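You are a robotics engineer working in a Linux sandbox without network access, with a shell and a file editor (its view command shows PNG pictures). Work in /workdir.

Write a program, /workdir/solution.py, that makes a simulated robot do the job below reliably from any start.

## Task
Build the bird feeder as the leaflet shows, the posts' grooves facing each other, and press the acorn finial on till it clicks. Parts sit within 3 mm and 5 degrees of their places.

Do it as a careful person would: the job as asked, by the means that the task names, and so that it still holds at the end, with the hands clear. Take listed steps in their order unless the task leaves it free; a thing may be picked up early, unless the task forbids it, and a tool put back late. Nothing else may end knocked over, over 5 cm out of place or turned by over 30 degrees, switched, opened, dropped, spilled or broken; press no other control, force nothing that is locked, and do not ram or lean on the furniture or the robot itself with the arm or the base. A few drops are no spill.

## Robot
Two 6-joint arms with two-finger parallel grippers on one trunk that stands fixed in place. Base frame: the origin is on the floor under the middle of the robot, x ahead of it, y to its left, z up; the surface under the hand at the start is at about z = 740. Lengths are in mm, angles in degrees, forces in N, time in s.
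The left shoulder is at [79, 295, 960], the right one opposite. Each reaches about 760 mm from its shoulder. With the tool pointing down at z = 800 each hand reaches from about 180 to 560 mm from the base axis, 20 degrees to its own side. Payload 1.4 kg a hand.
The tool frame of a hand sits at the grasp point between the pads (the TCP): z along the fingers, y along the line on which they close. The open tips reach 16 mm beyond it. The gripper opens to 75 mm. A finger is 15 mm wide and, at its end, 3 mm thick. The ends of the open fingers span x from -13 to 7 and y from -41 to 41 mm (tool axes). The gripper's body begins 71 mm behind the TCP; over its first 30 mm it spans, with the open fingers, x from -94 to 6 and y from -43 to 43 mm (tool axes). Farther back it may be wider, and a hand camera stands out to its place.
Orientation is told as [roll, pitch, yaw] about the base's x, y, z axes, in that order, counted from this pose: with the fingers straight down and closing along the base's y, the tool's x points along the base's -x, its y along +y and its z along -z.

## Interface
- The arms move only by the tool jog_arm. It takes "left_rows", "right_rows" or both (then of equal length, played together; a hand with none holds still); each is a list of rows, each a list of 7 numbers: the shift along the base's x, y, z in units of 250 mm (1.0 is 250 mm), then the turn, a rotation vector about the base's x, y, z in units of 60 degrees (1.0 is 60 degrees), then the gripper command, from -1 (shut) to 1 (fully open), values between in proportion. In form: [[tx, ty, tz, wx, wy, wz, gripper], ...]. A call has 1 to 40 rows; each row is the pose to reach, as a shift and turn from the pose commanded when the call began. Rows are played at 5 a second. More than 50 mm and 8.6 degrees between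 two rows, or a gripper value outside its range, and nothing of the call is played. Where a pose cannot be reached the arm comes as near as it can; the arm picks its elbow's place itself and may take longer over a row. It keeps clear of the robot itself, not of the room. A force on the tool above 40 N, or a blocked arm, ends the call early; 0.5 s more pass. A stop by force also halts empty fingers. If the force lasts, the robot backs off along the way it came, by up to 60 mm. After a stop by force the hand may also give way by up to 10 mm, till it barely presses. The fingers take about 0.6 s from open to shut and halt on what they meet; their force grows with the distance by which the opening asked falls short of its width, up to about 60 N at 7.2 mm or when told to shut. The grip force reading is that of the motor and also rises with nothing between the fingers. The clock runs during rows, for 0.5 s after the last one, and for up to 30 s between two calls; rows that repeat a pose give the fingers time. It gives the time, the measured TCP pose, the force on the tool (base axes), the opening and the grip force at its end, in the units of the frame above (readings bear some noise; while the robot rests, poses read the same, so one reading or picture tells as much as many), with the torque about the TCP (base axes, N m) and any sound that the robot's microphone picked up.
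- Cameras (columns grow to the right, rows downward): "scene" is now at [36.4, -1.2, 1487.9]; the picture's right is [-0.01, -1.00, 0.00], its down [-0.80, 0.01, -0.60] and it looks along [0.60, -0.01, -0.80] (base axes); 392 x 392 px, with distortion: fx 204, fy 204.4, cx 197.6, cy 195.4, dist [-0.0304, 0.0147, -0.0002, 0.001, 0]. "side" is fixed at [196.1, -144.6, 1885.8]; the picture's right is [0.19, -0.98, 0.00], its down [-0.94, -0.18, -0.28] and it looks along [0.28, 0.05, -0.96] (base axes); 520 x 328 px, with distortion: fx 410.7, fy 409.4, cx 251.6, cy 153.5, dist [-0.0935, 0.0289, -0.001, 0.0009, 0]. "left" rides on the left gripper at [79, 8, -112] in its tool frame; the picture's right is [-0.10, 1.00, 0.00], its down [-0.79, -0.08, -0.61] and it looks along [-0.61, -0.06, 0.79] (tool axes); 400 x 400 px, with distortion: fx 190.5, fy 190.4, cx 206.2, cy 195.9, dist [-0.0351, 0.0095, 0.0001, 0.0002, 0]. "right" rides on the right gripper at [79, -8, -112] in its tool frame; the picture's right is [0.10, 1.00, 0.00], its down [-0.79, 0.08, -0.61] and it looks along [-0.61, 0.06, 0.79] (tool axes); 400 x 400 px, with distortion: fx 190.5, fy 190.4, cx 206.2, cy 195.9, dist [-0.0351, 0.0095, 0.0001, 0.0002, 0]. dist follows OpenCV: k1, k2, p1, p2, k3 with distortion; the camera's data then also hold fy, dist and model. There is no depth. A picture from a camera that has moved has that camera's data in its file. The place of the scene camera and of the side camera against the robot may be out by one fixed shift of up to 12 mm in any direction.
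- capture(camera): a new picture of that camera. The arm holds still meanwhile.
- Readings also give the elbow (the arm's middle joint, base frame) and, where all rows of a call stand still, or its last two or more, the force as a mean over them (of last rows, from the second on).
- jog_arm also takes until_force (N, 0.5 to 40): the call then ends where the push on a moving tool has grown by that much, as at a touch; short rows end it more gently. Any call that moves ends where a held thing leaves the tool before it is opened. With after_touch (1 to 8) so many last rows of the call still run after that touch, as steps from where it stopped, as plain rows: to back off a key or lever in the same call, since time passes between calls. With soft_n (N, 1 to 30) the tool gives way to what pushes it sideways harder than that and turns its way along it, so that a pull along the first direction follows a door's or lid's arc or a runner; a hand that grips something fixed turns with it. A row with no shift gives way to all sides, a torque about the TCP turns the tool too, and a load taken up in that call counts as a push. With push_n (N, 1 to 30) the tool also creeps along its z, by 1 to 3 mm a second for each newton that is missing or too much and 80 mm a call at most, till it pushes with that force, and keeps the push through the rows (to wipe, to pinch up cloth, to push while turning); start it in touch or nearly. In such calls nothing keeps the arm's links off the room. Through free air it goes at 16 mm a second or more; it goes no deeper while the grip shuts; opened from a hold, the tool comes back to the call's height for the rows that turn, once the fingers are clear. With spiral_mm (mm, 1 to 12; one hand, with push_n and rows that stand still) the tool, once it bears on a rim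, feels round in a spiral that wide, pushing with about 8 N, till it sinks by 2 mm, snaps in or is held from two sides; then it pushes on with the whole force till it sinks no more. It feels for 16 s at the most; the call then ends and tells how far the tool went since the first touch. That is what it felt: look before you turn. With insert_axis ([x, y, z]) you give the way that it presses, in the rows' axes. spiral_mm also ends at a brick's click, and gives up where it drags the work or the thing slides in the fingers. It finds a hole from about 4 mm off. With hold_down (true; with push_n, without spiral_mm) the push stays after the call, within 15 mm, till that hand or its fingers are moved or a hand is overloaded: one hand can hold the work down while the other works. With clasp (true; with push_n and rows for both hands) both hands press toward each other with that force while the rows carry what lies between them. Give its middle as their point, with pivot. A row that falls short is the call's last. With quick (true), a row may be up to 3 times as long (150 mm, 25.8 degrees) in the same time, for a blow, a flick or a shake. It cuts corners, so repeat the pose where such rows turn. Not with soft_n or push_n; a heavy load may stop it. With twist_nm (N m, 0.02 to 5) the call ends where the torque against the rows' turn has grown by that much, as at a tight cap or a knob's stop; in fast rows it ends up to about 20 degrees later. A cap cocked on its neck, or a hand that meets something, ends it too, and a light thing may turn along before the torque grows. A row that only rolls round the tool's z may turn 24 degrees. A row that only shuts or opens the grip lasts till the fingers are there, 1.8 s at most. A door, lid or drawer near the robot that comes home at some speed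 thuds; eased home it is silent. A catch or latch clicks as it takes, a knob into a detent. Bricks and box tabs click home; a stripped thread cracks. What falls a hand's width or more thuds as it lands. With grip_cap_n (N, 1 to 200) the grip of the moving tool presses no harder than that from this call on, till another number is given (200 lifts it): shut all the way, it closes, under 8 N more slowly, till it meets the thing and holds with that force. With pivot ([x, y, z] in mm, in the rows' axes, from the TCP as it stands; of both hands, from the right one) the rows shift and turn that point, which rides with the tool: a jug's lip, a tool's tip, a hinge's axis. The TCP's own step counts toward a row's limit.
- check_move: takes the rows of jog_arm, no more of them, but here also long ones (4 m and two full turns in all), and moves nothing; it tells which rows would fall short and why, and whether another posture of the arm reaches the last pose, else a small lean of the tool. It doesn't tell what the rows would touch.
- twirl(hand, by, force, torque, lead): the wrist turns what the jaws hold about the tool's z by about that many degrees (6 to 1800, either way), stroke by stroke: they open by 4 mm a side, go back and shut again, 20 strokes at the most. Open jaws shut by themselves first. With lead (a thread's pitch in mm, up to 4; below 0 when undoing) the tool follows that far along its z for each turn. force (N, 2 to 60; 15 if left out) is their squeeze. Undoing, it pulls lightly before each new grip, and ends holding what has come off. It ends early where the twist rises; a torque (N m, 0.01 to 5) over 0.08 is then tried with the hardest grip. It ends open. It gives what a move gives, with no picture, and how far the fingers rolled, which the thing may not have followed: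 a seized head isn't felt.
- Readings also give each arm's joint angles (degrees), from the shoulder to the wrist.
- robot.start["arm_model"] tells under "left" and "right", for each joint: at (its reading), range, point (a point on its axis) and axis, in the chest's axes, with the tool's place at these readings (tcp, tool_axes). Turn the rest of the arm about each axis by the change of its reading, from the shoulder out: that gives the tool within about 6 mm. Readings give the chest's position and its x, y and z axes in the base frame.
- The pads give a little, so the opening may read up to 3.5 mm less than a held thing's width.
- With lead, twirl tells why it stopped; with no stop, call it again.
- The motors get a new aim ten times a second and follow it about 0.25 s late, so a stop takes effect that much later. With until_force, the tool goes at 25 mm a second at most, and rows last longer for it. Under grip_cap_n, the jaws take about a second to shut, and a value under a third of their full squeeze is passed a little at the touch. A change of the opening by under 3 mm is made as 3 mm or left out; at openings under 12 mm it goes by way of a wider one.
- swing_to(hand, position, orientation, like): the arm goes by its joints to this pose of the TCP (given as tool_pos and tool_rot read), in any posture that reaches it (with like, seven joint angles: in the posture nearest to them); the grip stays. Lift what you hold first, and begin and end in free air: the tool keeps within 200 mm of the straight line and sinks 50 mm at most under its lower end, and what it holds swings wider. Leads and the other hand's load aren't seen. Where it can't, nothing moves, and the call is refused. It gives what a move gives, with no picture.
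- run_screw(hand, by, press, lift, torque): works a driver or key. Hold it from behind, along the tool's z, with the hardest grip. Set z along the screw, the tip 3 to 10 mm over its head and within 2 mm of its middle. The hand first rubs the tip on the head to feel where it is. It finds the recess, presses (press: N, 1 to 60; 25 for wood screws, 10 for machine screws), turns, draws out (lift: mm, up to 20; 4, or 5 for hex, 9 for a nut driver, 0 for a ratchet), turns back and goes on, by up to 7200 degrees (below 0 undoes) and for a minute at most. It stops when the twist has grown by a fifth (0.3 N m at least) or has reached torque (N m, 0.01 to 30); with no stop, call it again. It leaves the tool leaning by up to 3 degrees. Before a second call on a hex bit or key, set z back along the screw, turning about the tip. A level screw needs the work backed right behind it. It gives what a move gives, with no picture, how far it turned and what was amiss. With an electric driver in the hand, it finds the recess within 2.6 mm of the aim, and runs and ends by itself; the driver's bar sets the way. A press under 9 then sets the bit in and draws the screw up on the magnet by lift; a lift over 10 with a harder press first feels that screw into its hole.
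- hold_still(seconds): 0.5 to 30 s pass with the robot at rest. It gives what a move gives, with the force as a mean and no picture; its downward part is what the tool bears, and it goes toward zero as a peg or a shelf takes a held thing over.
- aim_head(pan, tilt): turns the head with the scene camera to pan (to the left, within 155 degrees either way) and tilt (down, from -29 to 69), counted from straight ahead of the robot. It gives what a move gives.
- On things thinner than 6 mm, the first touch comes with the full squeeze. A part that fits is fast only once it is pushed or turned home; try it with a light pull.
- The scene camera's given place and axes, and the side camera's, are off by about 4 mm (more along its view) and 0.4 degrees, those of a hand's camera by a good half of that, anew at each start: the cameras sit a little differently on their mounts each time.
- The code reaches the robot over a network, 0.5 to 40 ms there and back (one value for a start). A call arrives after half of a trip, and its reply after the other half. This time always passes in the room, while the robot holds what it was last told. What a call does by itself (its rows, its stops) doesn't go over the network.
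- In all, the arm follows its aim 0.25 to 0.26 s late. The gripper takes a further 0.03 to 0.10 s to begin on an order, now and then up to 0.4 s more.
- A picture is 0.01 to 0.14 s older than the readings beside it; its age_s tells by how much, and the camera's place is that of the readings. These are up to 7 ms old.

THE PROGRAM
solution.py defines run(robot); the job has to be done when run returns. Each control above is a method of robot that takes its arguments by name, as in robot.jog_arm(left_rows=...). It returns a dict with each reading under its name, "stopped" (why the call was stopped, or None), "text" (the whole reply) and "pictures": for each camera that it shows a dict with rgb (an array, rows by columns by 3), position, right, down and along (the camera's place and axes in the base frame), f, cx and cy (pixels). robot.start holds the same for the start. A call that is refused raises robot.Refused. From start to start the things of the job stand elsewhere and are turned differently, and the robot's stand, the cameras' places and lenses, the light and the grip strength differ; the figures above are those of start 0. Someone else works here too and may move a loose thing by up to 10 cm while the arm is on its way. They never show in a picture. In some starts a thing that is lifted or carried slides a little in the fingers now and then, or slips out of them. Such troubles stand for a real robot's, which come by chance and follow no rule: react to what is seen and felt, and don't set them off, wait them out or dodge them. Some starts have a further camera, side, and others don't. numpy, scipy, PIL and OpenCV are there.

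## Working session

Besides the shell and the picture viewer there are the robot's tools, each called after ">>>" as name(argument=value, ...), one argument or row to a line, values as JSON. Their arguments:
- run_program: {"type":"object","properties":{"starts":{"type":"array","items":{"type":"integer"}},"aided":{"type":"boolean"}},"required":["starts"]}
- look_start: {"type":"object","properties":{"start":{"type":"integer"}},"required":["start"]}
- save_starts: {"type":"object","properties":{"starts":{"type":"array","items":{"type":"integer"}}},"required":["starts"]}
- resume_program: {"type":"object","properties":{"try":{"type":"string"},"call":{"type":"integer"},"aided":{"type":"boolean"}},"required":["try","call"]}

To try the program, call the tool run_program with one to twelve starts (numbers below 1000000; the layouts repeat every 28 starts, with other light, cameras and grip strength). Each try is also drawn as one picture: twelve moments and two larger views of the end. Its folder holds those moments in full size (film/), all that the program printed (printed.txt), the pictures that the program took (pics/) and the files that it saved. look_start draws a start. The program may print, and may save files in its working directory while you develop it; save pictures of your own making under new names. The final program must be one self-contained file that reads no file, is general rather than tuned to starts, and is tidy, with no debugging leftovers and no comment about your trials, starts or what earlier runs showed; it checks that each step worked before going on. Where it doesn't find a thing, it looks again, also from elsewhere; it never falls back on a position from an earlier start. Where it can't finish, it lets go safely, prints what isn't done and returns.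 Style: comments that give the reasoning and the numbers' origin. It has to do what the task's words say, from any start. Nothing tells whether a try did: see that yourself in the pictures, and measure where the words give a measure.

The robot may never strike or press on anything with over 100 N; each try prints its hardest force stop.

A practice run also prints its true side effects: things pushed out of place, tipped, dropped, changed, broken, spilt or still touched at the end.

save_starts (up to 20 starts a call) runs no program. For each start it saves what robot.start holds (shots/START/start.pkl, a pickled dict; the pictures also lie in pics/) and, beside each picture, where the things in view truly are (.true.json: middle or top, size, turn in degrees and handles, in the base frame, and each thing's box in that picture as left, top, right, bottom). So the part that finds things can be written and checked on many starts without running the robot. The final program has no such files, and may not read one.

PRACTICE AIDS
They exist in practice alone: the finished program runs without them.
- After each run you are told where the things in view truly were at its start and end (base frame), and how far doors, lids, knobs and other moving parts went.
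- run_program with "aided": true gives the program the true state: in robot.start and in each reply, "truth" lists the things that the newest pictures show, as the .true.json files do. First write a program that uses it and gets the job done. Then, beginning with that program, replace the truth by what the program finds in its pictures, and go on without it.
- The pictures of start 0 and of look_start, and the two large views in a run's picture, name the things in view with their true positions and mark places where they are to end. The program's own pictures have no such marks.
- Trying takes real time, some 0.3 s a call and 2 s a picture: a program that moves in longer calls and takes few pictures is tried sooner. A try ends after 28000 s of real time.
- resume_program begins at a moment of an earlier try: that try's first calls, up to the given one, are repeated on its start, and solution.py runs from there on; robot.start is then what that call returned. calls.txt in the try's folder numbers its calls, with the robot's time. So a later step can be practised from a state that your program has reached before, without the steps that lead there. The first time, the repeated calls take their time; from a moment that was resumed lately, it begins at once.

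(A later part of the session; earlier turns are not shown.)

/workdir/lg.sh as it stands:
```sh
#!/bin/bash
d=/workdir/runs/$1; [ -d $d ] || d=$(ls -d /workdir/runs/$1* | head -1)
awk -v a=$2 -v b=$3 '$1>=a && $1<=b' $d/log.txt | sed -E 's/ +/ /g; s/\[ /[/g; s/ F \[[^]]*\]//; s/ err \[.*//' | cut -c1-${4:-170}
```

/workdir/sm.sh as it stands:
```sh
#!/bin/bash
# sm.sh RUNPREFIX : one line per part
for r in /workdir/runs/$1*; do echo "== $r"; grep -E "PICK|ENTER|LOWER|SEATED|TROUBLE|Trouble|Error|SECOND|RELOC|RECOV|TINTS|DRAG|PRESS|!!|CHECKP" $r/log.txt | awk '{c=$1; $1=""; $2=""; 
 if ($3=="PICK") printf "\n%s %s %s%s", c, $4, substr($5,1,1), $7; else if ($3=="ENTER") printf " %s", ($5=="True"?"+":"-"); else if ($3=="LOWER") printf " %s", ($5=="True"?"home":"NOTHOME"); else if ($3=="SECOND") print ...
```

```bash
cd /workdir; rm -rf /tmp/src_056; cp -r src /tmp/src_056; ./lg.sh 056_start134 368 402 150 | grep -v -E " pic |confirm base"; for r in runs/056_*; do echo "== $r"; ./sm.sh ${r#runs/} | tr -d '\n' | grep -o -E "[0-9]+ acorn .*" | sed -E 's/ +/ /g' | cut -c1-330; done
```

```text
 368 786.6 confirm cupola True 252/0.86/0.60/0 rel [0.1 0.2 40.8] [-0.2 0.1 0. ] gap 53.1 doubt [0.3, 0.2, 0.2, 0.2, 0.2, 0.5]
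 369 789.6 stroke True corner [-0.3 -0.4 -8.4] rel [-0.3 -0.4 19.6] [0.3 0.2 -0.3] gap 53.1
 369 789.6 ENTER cupola True [0. 0.]
 370 791.6 stroke True corner [-0. -0.1 -28.3] rel [-0. -0.1 -0.3] [-0.1 -0.1 0. ] gap 53.1
 370 791.6 LOWER cupola True
 371 793.1 grip 74.0 gap 73.9 rel [0. 0. 0.] [0. 0. 0.] gap 73.9
 372 794.8 line r miss [0. 0.3 2.5] rel [0. 0. 0.] [0. 0. 0.] gap 73.9 
 373 794.8 confirm cupola True 238/0.93/0.71/3 rel [-0.1 -0.4 -0.3] [0.3 0.4 -0. ] gap 73.9 doubt [0.2, 0.2, 0.2, 0.3, 0.3, 0.0]
 373 794.8 misfit 0.18 
 373 794.8 SEATED rel [-0.1 -0.4 -0.3] [0.3 0.4 -0. ] gap 73.9
 373 794.8 CHECKPOINT 12
 373 794.8 PICK acorn left tilt 63 [454.8 492.2 751.5]
 374 801.1 travel r [203.8 -509.9 1009.1] q [-54.4 6.7 90.8 82.3 -0. -0.7]
 375 804.7 travel l [428.3 479.1 800.6] q [26.8 27.5 114.1 10.8 0.1 3.3]
 376 804.7 confirm acorn True 118/0.92/0.95/3 
 377 806.3 line l miss [2.1 -0.1 2.1] 
 378 806.3 confirm acorn True 143/0.92/0.90/4 
 379 807.7 line l miss [1.7 0. 1.8] 
 380 808.8 line l miss [0.7 -0.1 0.1] 
 381 810.3 grip 0 gap 21.4 
 382 812.0 line l miss [1.2 0.2 2.5] 
 382 812.0 SEAT acorn [489.7 -70.2 952.3]
 384 827.2 travel l [484.4 -73.1 1011.2] q [-59. 58.4 39.3 66.8 61.3 -104.1]
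 385 827.2 confirm acorn True 79/0.96/1.00/10 rel [-4.6 -0.8 18.1] [0.5 -16.2 -0.1] gap 21.4 doubt [0.6, 0.4, 2.4, 0.8, 1.1, 1.0]
 385 827.2 SECOND LOOK
 386 833.7 travel r [357.7 -284.4 1016.3] q [-28.1 -5.2 120. 56.3 77.1 78. ]
 387 833.7 confirm acorn None 0/0.00/0.00/0 rel [-4.2 -0.6 18. ] [0.4 -16.2 -0. ] gap 21.4 doubt [0.7, 0.5, 2.4, 0.8, 1.1, 1.0]
 388 835.4 travel r [359.8 -285.4 1016.7] q [-27.8 -5.1 120. 55.2 76.7 76.8]
 389 835.4 confirm acorn None 0/0.00/0.00/0 rel [-4.1 -0.7 18.1] [0.4 -16.2 -0.1] gap 21.4 doubt [0.7, 0.5, 2.4, 0.8, 1.1, 1.1]
 390 838.1 line l miss [0.8 -1.2 1.4] rel [0.5 -1.5 22.4] [0. -0.4 0.1] gap 21.4 
 391 838.1 confirm acorn True 71/0.95/0.80/0 rel [0.7 -0.9 22.7] [-0. -0. -0.1] gap 21.4 doubt [0.6, 0.4, 0.6, 0.5, 0.8, 1.1]
 392 841.1 stroke True corner [0.1 -1.2 -12.4] rel [0.1 -1.2 -2.4] [-0.9 -0.4 -0.1] gap 21.4
 392 841.1 ENTER acorn True [0. 0.]
 393 842.6 stroke True corner [-0. -1.4 -12.4] rel [-0. -1.4 -2.4] [-0.7 -0.2 -0. ] gap 21.4
 393 842.6 LOWER acorn True
 394 844.1 !! None ['heard: thud, thud']
 394 844.1 grip 42.0 gap 41.6 rel [0. 0. 0.] [0. 0. 0.] gap 41.6
 395 847.6 !! None ['heard: thud, thud, thud']
 395 847.6 line l miss [0.9 0.3 2.6] rel [0. 0. 0.] [0. 0. 0.] gap 41.6 
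 396 847.6 confirm acorn False 113/0.33/0.00/4 rel [0. 0. 0.] [0. 0. 0.] gap 41.6 doubt [0.3, 0.3, 0.5, 1.0, 1.0, 0.0]
 397 853.6 travel r [203.4 -511. 1008.9] q [-54.5 7.1 90.5 82.6 -0.1 -0.5]
 398 861.6 travel l [442.2 -40.7 1054.6] q [-42.6 22.3 68.8 41. 1. 2.2]
 399 861.6 confirm acorn False 112/0.16/0.03/8 rel [0. 0. 0.] [0. 0. 0.] gap 41.6 doubt [0.3, 0.3, 0.5, 1.0, 1.0, 0.0]
 400 865.6 travel l [499.2 21.8 1017.8] q [-15.6 41.4 58. 56.1 -74.8 -67. ]
 401 865.6 confirm acorn False 103/0.46/0.09/8 rel [0. 0. 0.] [0. 0. 0.] gap 41.6 doubt [0.3, 0.3, 0.5, 1.0, 1.0, 0.0]
 401 865.6 TROUBLE the acorn is not where it was
 401 865.6 RECOVER acorn 0
 402 874.5 travel l [210.9 499.9 1011.4] q [54.4 6.8 90.4 82.9 0. 0.6]
== runs/056_start134
3131 acorn l73 home 53 TROUBLE the acorn is not where it was 53 RECOVER acorn 0 54 RELOCATE acorn 58 DRAG right [557.3 -66.3 739.8] -4 -> [477.3 -66.3 739.8] -19 73 DRAGGED [487.1 -67.9 740. ] -2076 post l20 + home [-0. -0.1 -0. ] [-0.1 -0.3 -0.3]96 post r20 + home [-0.1 0. -0. ] [ 0.1 -0. -0.1] ck118118 post r55 + home [ 0. 0.4
== runs/056_start141
317317 acorn l38 2nd + home [-0.1 0. 0. ] [ 0. -0.7 0. ] 340 RECOVER faked perch340 acorn r30 2nd + home [-0.2 -0.3 1.2] [-0. -0.6 0. ] 361 PRESS 372 !! None ['heard: snap'] 376 PRESSED True ck376
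== runs/056_start159
307307 acorn r68 2nd + home [-0.2 0.2 0.7] [-0.4 -1. -0. ] 331 RECOVER faked perch331 acorn r30 2nd + home [ 0.1 -0.3 1. ] [ 0.4 -0.1 -0. ] 350 PRESS 360 !! None ['heard: snap'] 364 PRESSED True ck364
== runs/056_start169
301301 acorn l38 2nd + home [ 0.1 -0.4 0. ] [ 0.1 -0. 0. ] 325 RECOVER faked perch325 acorn r30 2nd + home [-0.3 -0.1 1.2] [ 0.1 -0.7 -0. ] 345 PRESS 355 !! None ['heard: snap'] 359 PRESSED True ck359
== runs/056_start172
3133 acorn r58 home [ 4.7 -1.6 -0. ] [ 0. -0. 0.2]46 post l25 + home [-0. -0. 0.] [-0.3 -0.2 -0.1]69 post r20 + home [-0.1 -0. 0. ] [ 0.1 0.1 -0.5] ck9090 post l30 + home [-0.1 -0. 0. ] [ 0. -0.2 0.1] ck112112 post l60 + home [-0. 0.3 -0. ] [0.1 0. 0.4] ck132132 post l45 + home [-0.2 0.1 0. ] [-0.3 -0.1 -0.1] ck150150 wall l45 2
== runs/056_start191
287287 acorn r43 2nd + home [ 0.2 0. -0.2] [-0.4 -0.9 -0. ] 314 RECOVER faked perch314 acorn l30 2nd + home [-0.2 0.3 1. ] [ 0. -0.6 -0. ] 334 PRESS 342 !! None ['heard: snap'] 346 PRESSED True ck346
== runs/056_start197
309309 acorn l38 2nd - + home [ 0.4 0. -0.2] [-0.3 0.2 -0. ] 335 RECOVER faked perch335 acorn r30 2nd + home [-0.3 -0.1 1.1] [ 0.4 -0.9 -0. ] 355 PRESS 365 !! None ['heard: snap'] 369 PRESSED True ck369
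== runs/056_start201
353353 acorn r88 355 TROUBLE the right arm cannot reach355 acorn r88 home [-0.7 10. 0. ] [-0. -0. -0.]368 acorn r63 2nd + home [-0.1 0.4 1.4] [-0.3 -0.1 0. ] 388 RECOVER faked perch388 acorn l30 2nd + home [0. 0.3 1. ] [-0.2 0.1 -0. ] 407 PRESS 419 !! None ['heard: snap'] 423 PRESSED True ck423
```

```bash
cd /workdir; ls; wc -l src/*
```

```text
an1.py
an10.py
an11.py
an12.py
an13.py
an2.py
an3.py
an4.py
an5.py
an6.py
an7.py
an8.py
an9.py
armfit.py
ba.py
ba2.py
ba26.pkl
ba26b.pkl
body_xy.pkl
build.sh
dbg.py
ed.py
explib.py
kin0.py
lay.py
ld.py
lg.sh
lib.py
log.txt
mkck.py
models0.py
p_acorn.py
p_body.py
pics
prog.py
prog_drop.py
prog_jam.py
prog_off.py
prog_peck.py
prog_perch.py
prog_up.py
replay.py
runs
sheet.py
shots
show.py
sm.sh
solution.py
src
start0
startcams.pkl
t1.py
t2.py
t3.py
t4.py
t_acorn.py
t_gamma.py
t_off.py
t_plan.py
t_scene.py
t_sheet.py
t_table.py
t_track.py
t_why.py
t_x.py
v
vis.py
   176 src/10_geometry.py
   230 src/20_shapes.py
   372 src/30_picture.py
   155 src/40_estimate.py
   333 src/50_arm.py
   323 src/60_scene.py
   217 src/70_plan.py
   145 src/80_fitting.py
   335 src/85_skills.py
   309 src/90_job.py
  2595 total
```

```bash
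cd /workdir; cat src/85_skills*
```

```text
# ---------------------------------------------------------------------------
# Skills: find things, pick a part up, seat it, press it, drag the base.
# ---------------------------------------------------------------------------

SLIDE = np.array([4.0, 0.2, 4.0, 0.4, 5.0, 0.4])   # how a part may have slid between the pads, in the tool's axes
BUMP = ON_TABLE * 5                                # how a touch may have moved a thing on the table
MISFIT = np.array([2.0, 2.0, 5.0, 3.0, 3.0, 3.0])  # how a part may sit that has not gone home
MOVED = 140.0                                      # someone may move a thing by 100 mm


class Worker:
    def __init__(self, robot):
        self.robot, self.scene = robot, Scene(robot)
        self.shunned = []   # the (arm, grip) of each pick that failed

    def other(self, arm):
        return self.scene.arms[arm is self.scene.left]

    def park(self, arm):
        """Beside the table, where the arm hides nothing from the head."""
        read = joint_angles(arm.side, shift(210, 510 * arm.side, 1010) @ turn("z", 55 * arm.side) @ TOOL_DOWN)
        if np.abs(read - arm.read).max() > 6:
            arm.travel(read)

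    def rise(self, arm):
        """Straight up, as the way to the side may no longer be free."""
        for up in (110, 70, 40):
            if arm.pose[2, 3] < TABLE + 280 - up and arm.solve(shift(z=up) @ arm.pose) is not None:
                arm.line(shift(z=up) @ arm.pose, 25)
                break

    def nearest_arms(self, point):
        return sorted(self.scene.arms, key=lambda arm: (arm.load is not None, -arm.side * point[1]))

    def view_of(self, arm, point, probes, distance, **options):
        """A picture of a place, taken by this hand; None if it can't get there."""
        scene = self.scene
        self.park(self.other(arm))
        read = scene.vantage(arm, point, distance, probes, **options)
        if read is None:
            return None
        arm.travel(read)
        return scene.look(arm)

    def close_views(self, thing, distance=220, arms=None, margin=35.0):
        """Pictures of a thing, each from another side."""
        directions = []
        for arm in 2 * list(arms or self.nearest_arms(thing.middle)):
            view = self.view_of(arm, thing.middle, carry(thing.pose, thing.shape.corners), distance, margin=margin,
                                unlike=directions, hidden=[thing, *self.scene.riders(thing)])
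            if view:
                directions.append(arm.pose[:3, :3] @ SIGHT_LINE)
                yield view

    def wide_views(self, centre):
        """Pictures to search in: the head's, then the hands' from over a place, and from all over the table."""
        scene = self.scene
        for arm in scene.arms:
            self.park(arm)
        yield scene.look()
        spots = [(x, y, TABLE) for y in (0, -300, 300) for x in (380, 620)]
        for spot in np.array(spots if centre is None else [centre, *spots]):
            for arm in self.nearest_arms(spot):
                view = self.view_of(arm, spot, spot + square(60, 15), 340, margin=70.0)
                if view:
                    yield view

    def survey(self):
        scene = self.scene
        view = next(self.wide_views(None))
        scene.note_table(view)
        for thing in scene.loose:
            scene.find(view, thing)
        # Large things first and from high up: the hands are not yet where they seem to be.
        for arm, things in ((scene.right, (scene.frame, scene.base)), (scene.left, (scene.panel_rack, scene.base))):
            for thing in things:
                for view in itertools.islice(self.close_views(thing, 330, [arm], 60.0), int(thing.found)):
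                    scene.study(view)
        for thing in scene.loose:
            if not thing.found and thing is not scene.leaflet:
                self.relocate(thing)

    def relocate(self, thing):
        """Search for a thing on the table, and make sure of it from close by."""
        scene = self.scene
        centre, ways = thing.middle if thing.found else None, attitudes(thing.kind)
        if thing.found and scene.riders(thing):
            ways = [turn("z", heading(thing.pose) + yaw) for yaw in (0, 10, -10, 20, -20, 30, -30, 40, -40)]
        places = []
        for view in self.wide_views(centre):
            scene.study(view, but=[thing, *scene.riders(thing)])
            if thing.found and scene.find(view, thing, ways, centre, MOVED) or scene.find(view, thing, ways):
                if self.examine(thing, ways) or any(math.dist(thing.middle, place) < 10 for place in places):
                    return
                places.append(thing.middle)
        raise Trouble(f"the {thing.kind} is not to be found")

    def examine(self, thing, ways):
        """Find a thing anew from close by; the head sees too little of how it is turned."""
        scene, seen = self.scene, False
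        for view in itertools.islice(self.close_views(thing, 140 + thing.shape.radius), 3):
            scene.study(view, but=[thing, *scene.riders(thing)])
            if scene.find(view, thing, ways, thing.middle, 20):
                x, y, _ = view.camera.pose[:3, 3] - thing.middle
                away = turn("z", math.atan2(y, x) / RAD)
                if seen or thing.kind != "acorn" or thing.pose[:3, 2] @ (UP - away[:3, 0]) < 0.8:
                    return True
                # An acorn that stands looks like one that lies pointing away; a look from another side tells which.
                seen, ways = True, [np.eye(4)] + [away @ turn("z", yaw) @ LYING_ACORN for yaw in range(-40, 41, 20)]
        return seen

    def regard(self, view, thing, slack):
        """Learn from a picture, and tell whether the thing is in its place (None: it does not show)."""
        scene, root = self.scene, thing.root
        if root is not thing and scene.confirm(view, root, BUMP, shift(*root.middle)) is False:
            raise Missing(root)
        scene.study(view, but=[thing, *scene.riders(thing)])
        return scene.confirm(view, thing, slack, shift(*thing.middle))

    def grasp(self, arm, part, grip):
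        """Close the fingers on a part, with two looks on the way."""
        scene = self.scene
        self.park(self.other(arm))
        arm.opening = grip.opening
        if np.linalg.norm(part.doubt(arm.tool, shift(*part.middle))[:3]) > 3:
            for view in itertools.islice(self.close_views(part, arms=[arm]), 1):
                if self.regard(view, part, BUMP) is False:
                    raise Missing(part)

        def hand(back):
            return shift(z=-1.5 * grip.low) @ part.pose @ grip.pose @ shift(z=-back)

        read = arm.solve(hand(BACK_OFF))
        if read is None:
            raise Trouble(f"the {part.kind} is out of reach")
        arm.travel(read)
        for back, within in ((18, 3.0), (0, (2.2, 2.2, 1.6 if grip.low else 2.2))):
            if self.regard(scene.look(arm), part, 0.6 * BUMP) is False:
                raise Missing(part)
            arm.settle(hand(back), grip.point, within)
        arm.set_opening(0)
        # The pads give by about 1.5 mm.
        if grip.width and abs(arm.gap + 1.5 - grip.width) > min(3.5 if grip.true else 8.0, grip.width / 2):
            self.let_go(arm, grip)
            raise Missing(part)

    def let_go(self, arm, grip):
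        arm.load = None
        arm.set_opening(grip.opening)
        arm.line(arm.pose @ shift(z=-BACK_OFF))

    def pick(self, arm, part, grip):
        self.shunned.append((arm, grip))
        self.grasp(arm, part, grip)
        self.shunned.pop()
        pads, depth = arm.pose @ shift(*grip.point), part.seat.depth if part.seat else 0.0
        part.haunts = [Seat(part.parent, part.local, depth)] if depth else []
        arm.load, arm.grip, part.seat, part.fell = part, grip, None, False
        # The pads centre the part and square it up; along them it stays where it was.
        part.hang_on(arm.tool)
        part.loosen((0.4, 2.0, 0.4, 2.0, 0.7, 2.0), pads)
        if grip.true:
            part.pin(arm.tool, arm.pose @ inverse(grip.pose), (FREE, 0.3, FREE, 0.6, FREE, 0.6), pads)
        arm.line(shift(z=depth + HOVER) @ arm.pose, 8)

    def watch(self, arm, seat, view):
        """Learn from a picture of the held part and its seat. Tells whether both were seen."""
        scene, part = self.scene, arm.load
        root = seat.parent and seat.parent.root
        there = not root or scene.confirm(view, root, BUMP, shift(*root.middle))
        if there is False:
            raise Missing(root)
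        scene.study(view, but=[part])
        pads = arm.pose @ shift(*arm.grip.point)
        return bool(there and scene.confirm(view, part, SLIDE, pads, (1.0, 2.5)))

    def second_look(self, arm, seat, directions):
        """Let the other hand look at part and seat from the side, unlike the directions tried, which it adds to."""
        scene, other, part = self.scene, self.other(arm), arm.load
        probes = np.vstack([carry(part.pose, part.shape.corners), carry(seat.pose, part.shape.corners)])
        unlike = [arm.pose[:3, :3] @ SIGHT_LINE] + [part.pose[:3, 0]] * (part.kind in PANELS)
        for _ in range(2):
            read = scene.vantage(other, part.pose[:3, 3], 240, probes, unlike + directions, [part], 45)
            if read is None:
                break
            other.travel(read)
            directions.append(other.pose[:3, :3] @ SIGHT_LINE)
            if self.watch(arm, seat, scene.look(other)):
                break

    def line_up(self, arm, fitting, unsure):
        """Bring the held part close over its seat, till a last look finds its foot within 5 mm of the earlier ones."""
        part, seat, directions = arm.load, fitting.seat, []
        # The hand that holds it sees a panel only edge on, and the acorn too small to tell how far off it is.
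        unsure = unsure or part.kind in (*PANELS, "acorn") or part.doubt(seat.parent, part.pose)[:3].max() > 1.2
        for again in range(3):
            if again:
                fitting.lift()
            if again or unsure:
                self.second_look(arm, seat, directions)
            foot = part.local[:3, 3].copy()
            arm.settle(fitting.tool(14), foot, 3.5)
            self.watch(arm, seat, self.scene.look(arm))
            if math.dist(foot, part.local[:3, 3]) < 5:
                break

    def lead_in(self, arm, fitting, seen):
        """Get the held part's foot into its seat, aimed ever farther aside, and with new looks after three misses."""
        for attempt in range(12):
            if attempt % 3 == 0:
                if attempt:
                    fitting.lift()
                self.line_up(arm, fitting, attempt or not seen)
            if fitting.enter(self.scene.rng.normal(0, min(attempt // 2, 3) * 0.4, 2)):
                return
        raise Jammed(f"the {arm.load.kind} does not go in")

    def seat(self, arm, seat):
        scene, part, fitting = self.scene, arm.load, Fitting(arm, seat)
        self.park(self.other(arm))
        read = arm.solve(fitting.tool(HOVER))
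        if read is None:
            raise Trouble(f"the {part.kind}'s place is out of reach")
        arm.travel(read)
        part.haunts = [seat] * bool(seat.depth) + part.haunts[-1:]
        seen = self.watch(arm, seat, scene.look(arm))
        try:
            if seat.depth:
                self.lead_in(arm, fitting, seen)
            if not fitting.lower():
                raise Jammed(f"the {part.kind} does not go home")
        except Jammed:
            fitting.lift()
            raise
        part.seat = seat
        part.put(seat.parent, seat.local, PLAY[part.kind] if seat.depth else 0.6 * BUMP)
        self.let_go(arm, arm.grip)
        self.verify(arm, part)

    def verify(self, arm, part):
        """See that a part that was let go is still there."""
        scene, other = self.scene, self.other(arm)
        views = (scene.look(eyes) for eyes in ([other] if part.kind in PANELS else [arm]))
        for view in itertools.chain(views, itertools.islice(self.close_views(part, arms=[arm]), 2)):
            if self.regard(view, part, MISFIT):
                return
        raise Missing(part)

    def sits_in(self, part, seat):
        """Look whether a part is in this seat, or nearly."""
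        part.put(seat.parent, seat.local, PLAY[part.kind])
        part.seat = seat
        return any(self.regard(view, part, 2 * MISFIT) for view in itertools.islice(self.close_views(part), 2))

    def lies_on(self, part, support):
        """Look whether a part has fallen onto this low thing."""
        scene = self.scene
        for view in self.close_views(support):
            scene.study(view, but=[part])
            if scene.find(view, part, None, support.middle, support.shape.radius, support):
                # It takes pictures from two sides to tell how it rests there.
                seen = [self.regard(close, part, MISFIT) for close in itertools.islice(self.close_views(part), 2)]
                if any(seen):
                    # It cannot have sunk in, and the fingertips need all the room that there is.
                    gap = Cluster([(support.shape, np.eye(4))]).gap(Cluster([(part.shape, np.eye(4))]), part.local, 0)
                    part.local = shift(z=min(-gap, 2.0)) @ part.local
                    return True
        return False

    def recover(self, thing):
        """Find a thing that is not where it should be."""
        for arm in self.scene.arms:
            if arm.load is thing:
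                thing.hang_on(None)
                arm.load, thing.fell = None, True
                arm.set_opening(arm.grip.opening)
            self.rise(arm)
        last = thing.pose
        if not thing.haunts and thing.seat and thing.seat.depth:
            thing.haunts = [thing.seat]
        if any(self.sits_in(thing, seat) for seat in thing.haunts):
            return
        thing.put(None, last, np.zeros(6))
        if thing.kind in PANELS:
            # A panel that lies flat is wider than the fingers open.
            raise Trouble(f"a {thing.kind} is in none of the slots that it could be in")
        thing.seat, thing.grooves = None, np.zeros(4)
        for support in self.scene.loose if thing.fell else ():
            # A part may bounce or roll on by some 50 mm.
            near = math.dist(support.middle[:2], last[:2, 3]) < support.shape.radius + 50
            if near and support.kind in TOPS and support is not thing and not support.parent:
                if self.lies_on(thing, support):
                    return
                thing.put(None, last, np.zeros(6))
        self.relocate(thing)

    def press(self, part):
        """Take the standing part anew, as steeply as an arm can, and push it down till it clicks."""
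        scene = self.scene
        planner = Planner(scene, part, self.shunned)
        _, arm, grip, _ = planner.carry(planner.origin, [planner.origin])
        if arm is None:
            raise Trouble(f"no hand can press the {part.kind}")
        self.shunned.append((arm, grip))
        self.grasp(arm, part, grip)
        pose = arm.pose
        # Such catches take 25 N at most, and the joints' friction eats a few more.
        for force in (12, 20, 27, 33):
            arm.stroke([(pose, -force * UP, 6), (pose, -force * UP, 3)], grip.point)
            arm.stroke([(pose, NO_FORCE, 3)], grip.point)
            if scene.clicked:
                break
        self.let_go(arm, grip)
        self.verify(arm, part)
        if not scene.clicked:
            raise Trouble(f"the {part.kind} does not click")

    def drag(self, arm, thing, grip, seat):
        """Draw or push a thing over the table, against a friction of about half its weight."""
        friction = 0.45 * sum(WEIGHTS[member.kind] for member in (thing, *self.scene.riders(thing)))
        self.grasp(arm, thing, grip)
        start, held = thing.pose, inverse(thing.pose) @ arm.pose
        way = (seat.pose - start)[:3, 3]
        for _ in range(3):
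            pull, rows = friction * way / max(np.linalg.norm(way), 15), int(np.linalg.norm(way) / 6) + 8
            arm.stroke([(seat.pose @ held, pull, rows), (seat.pose @ held, NO_FORCE, 2)], grip.point)
            way = (seat.pose - arm.pose @ inverse(held))[:3, 3] * (1, 1, 0)
            if np.linalg.norm(way) < 10:
                break
        end = arm.pose @ inverse(held)
        thing.put(None, shift(*end[:2, 3], TABLE) @ turn("z", heading(end)), BUMP)
        self.let_go(arm, grip)
        self.verify(arm, thing)
```

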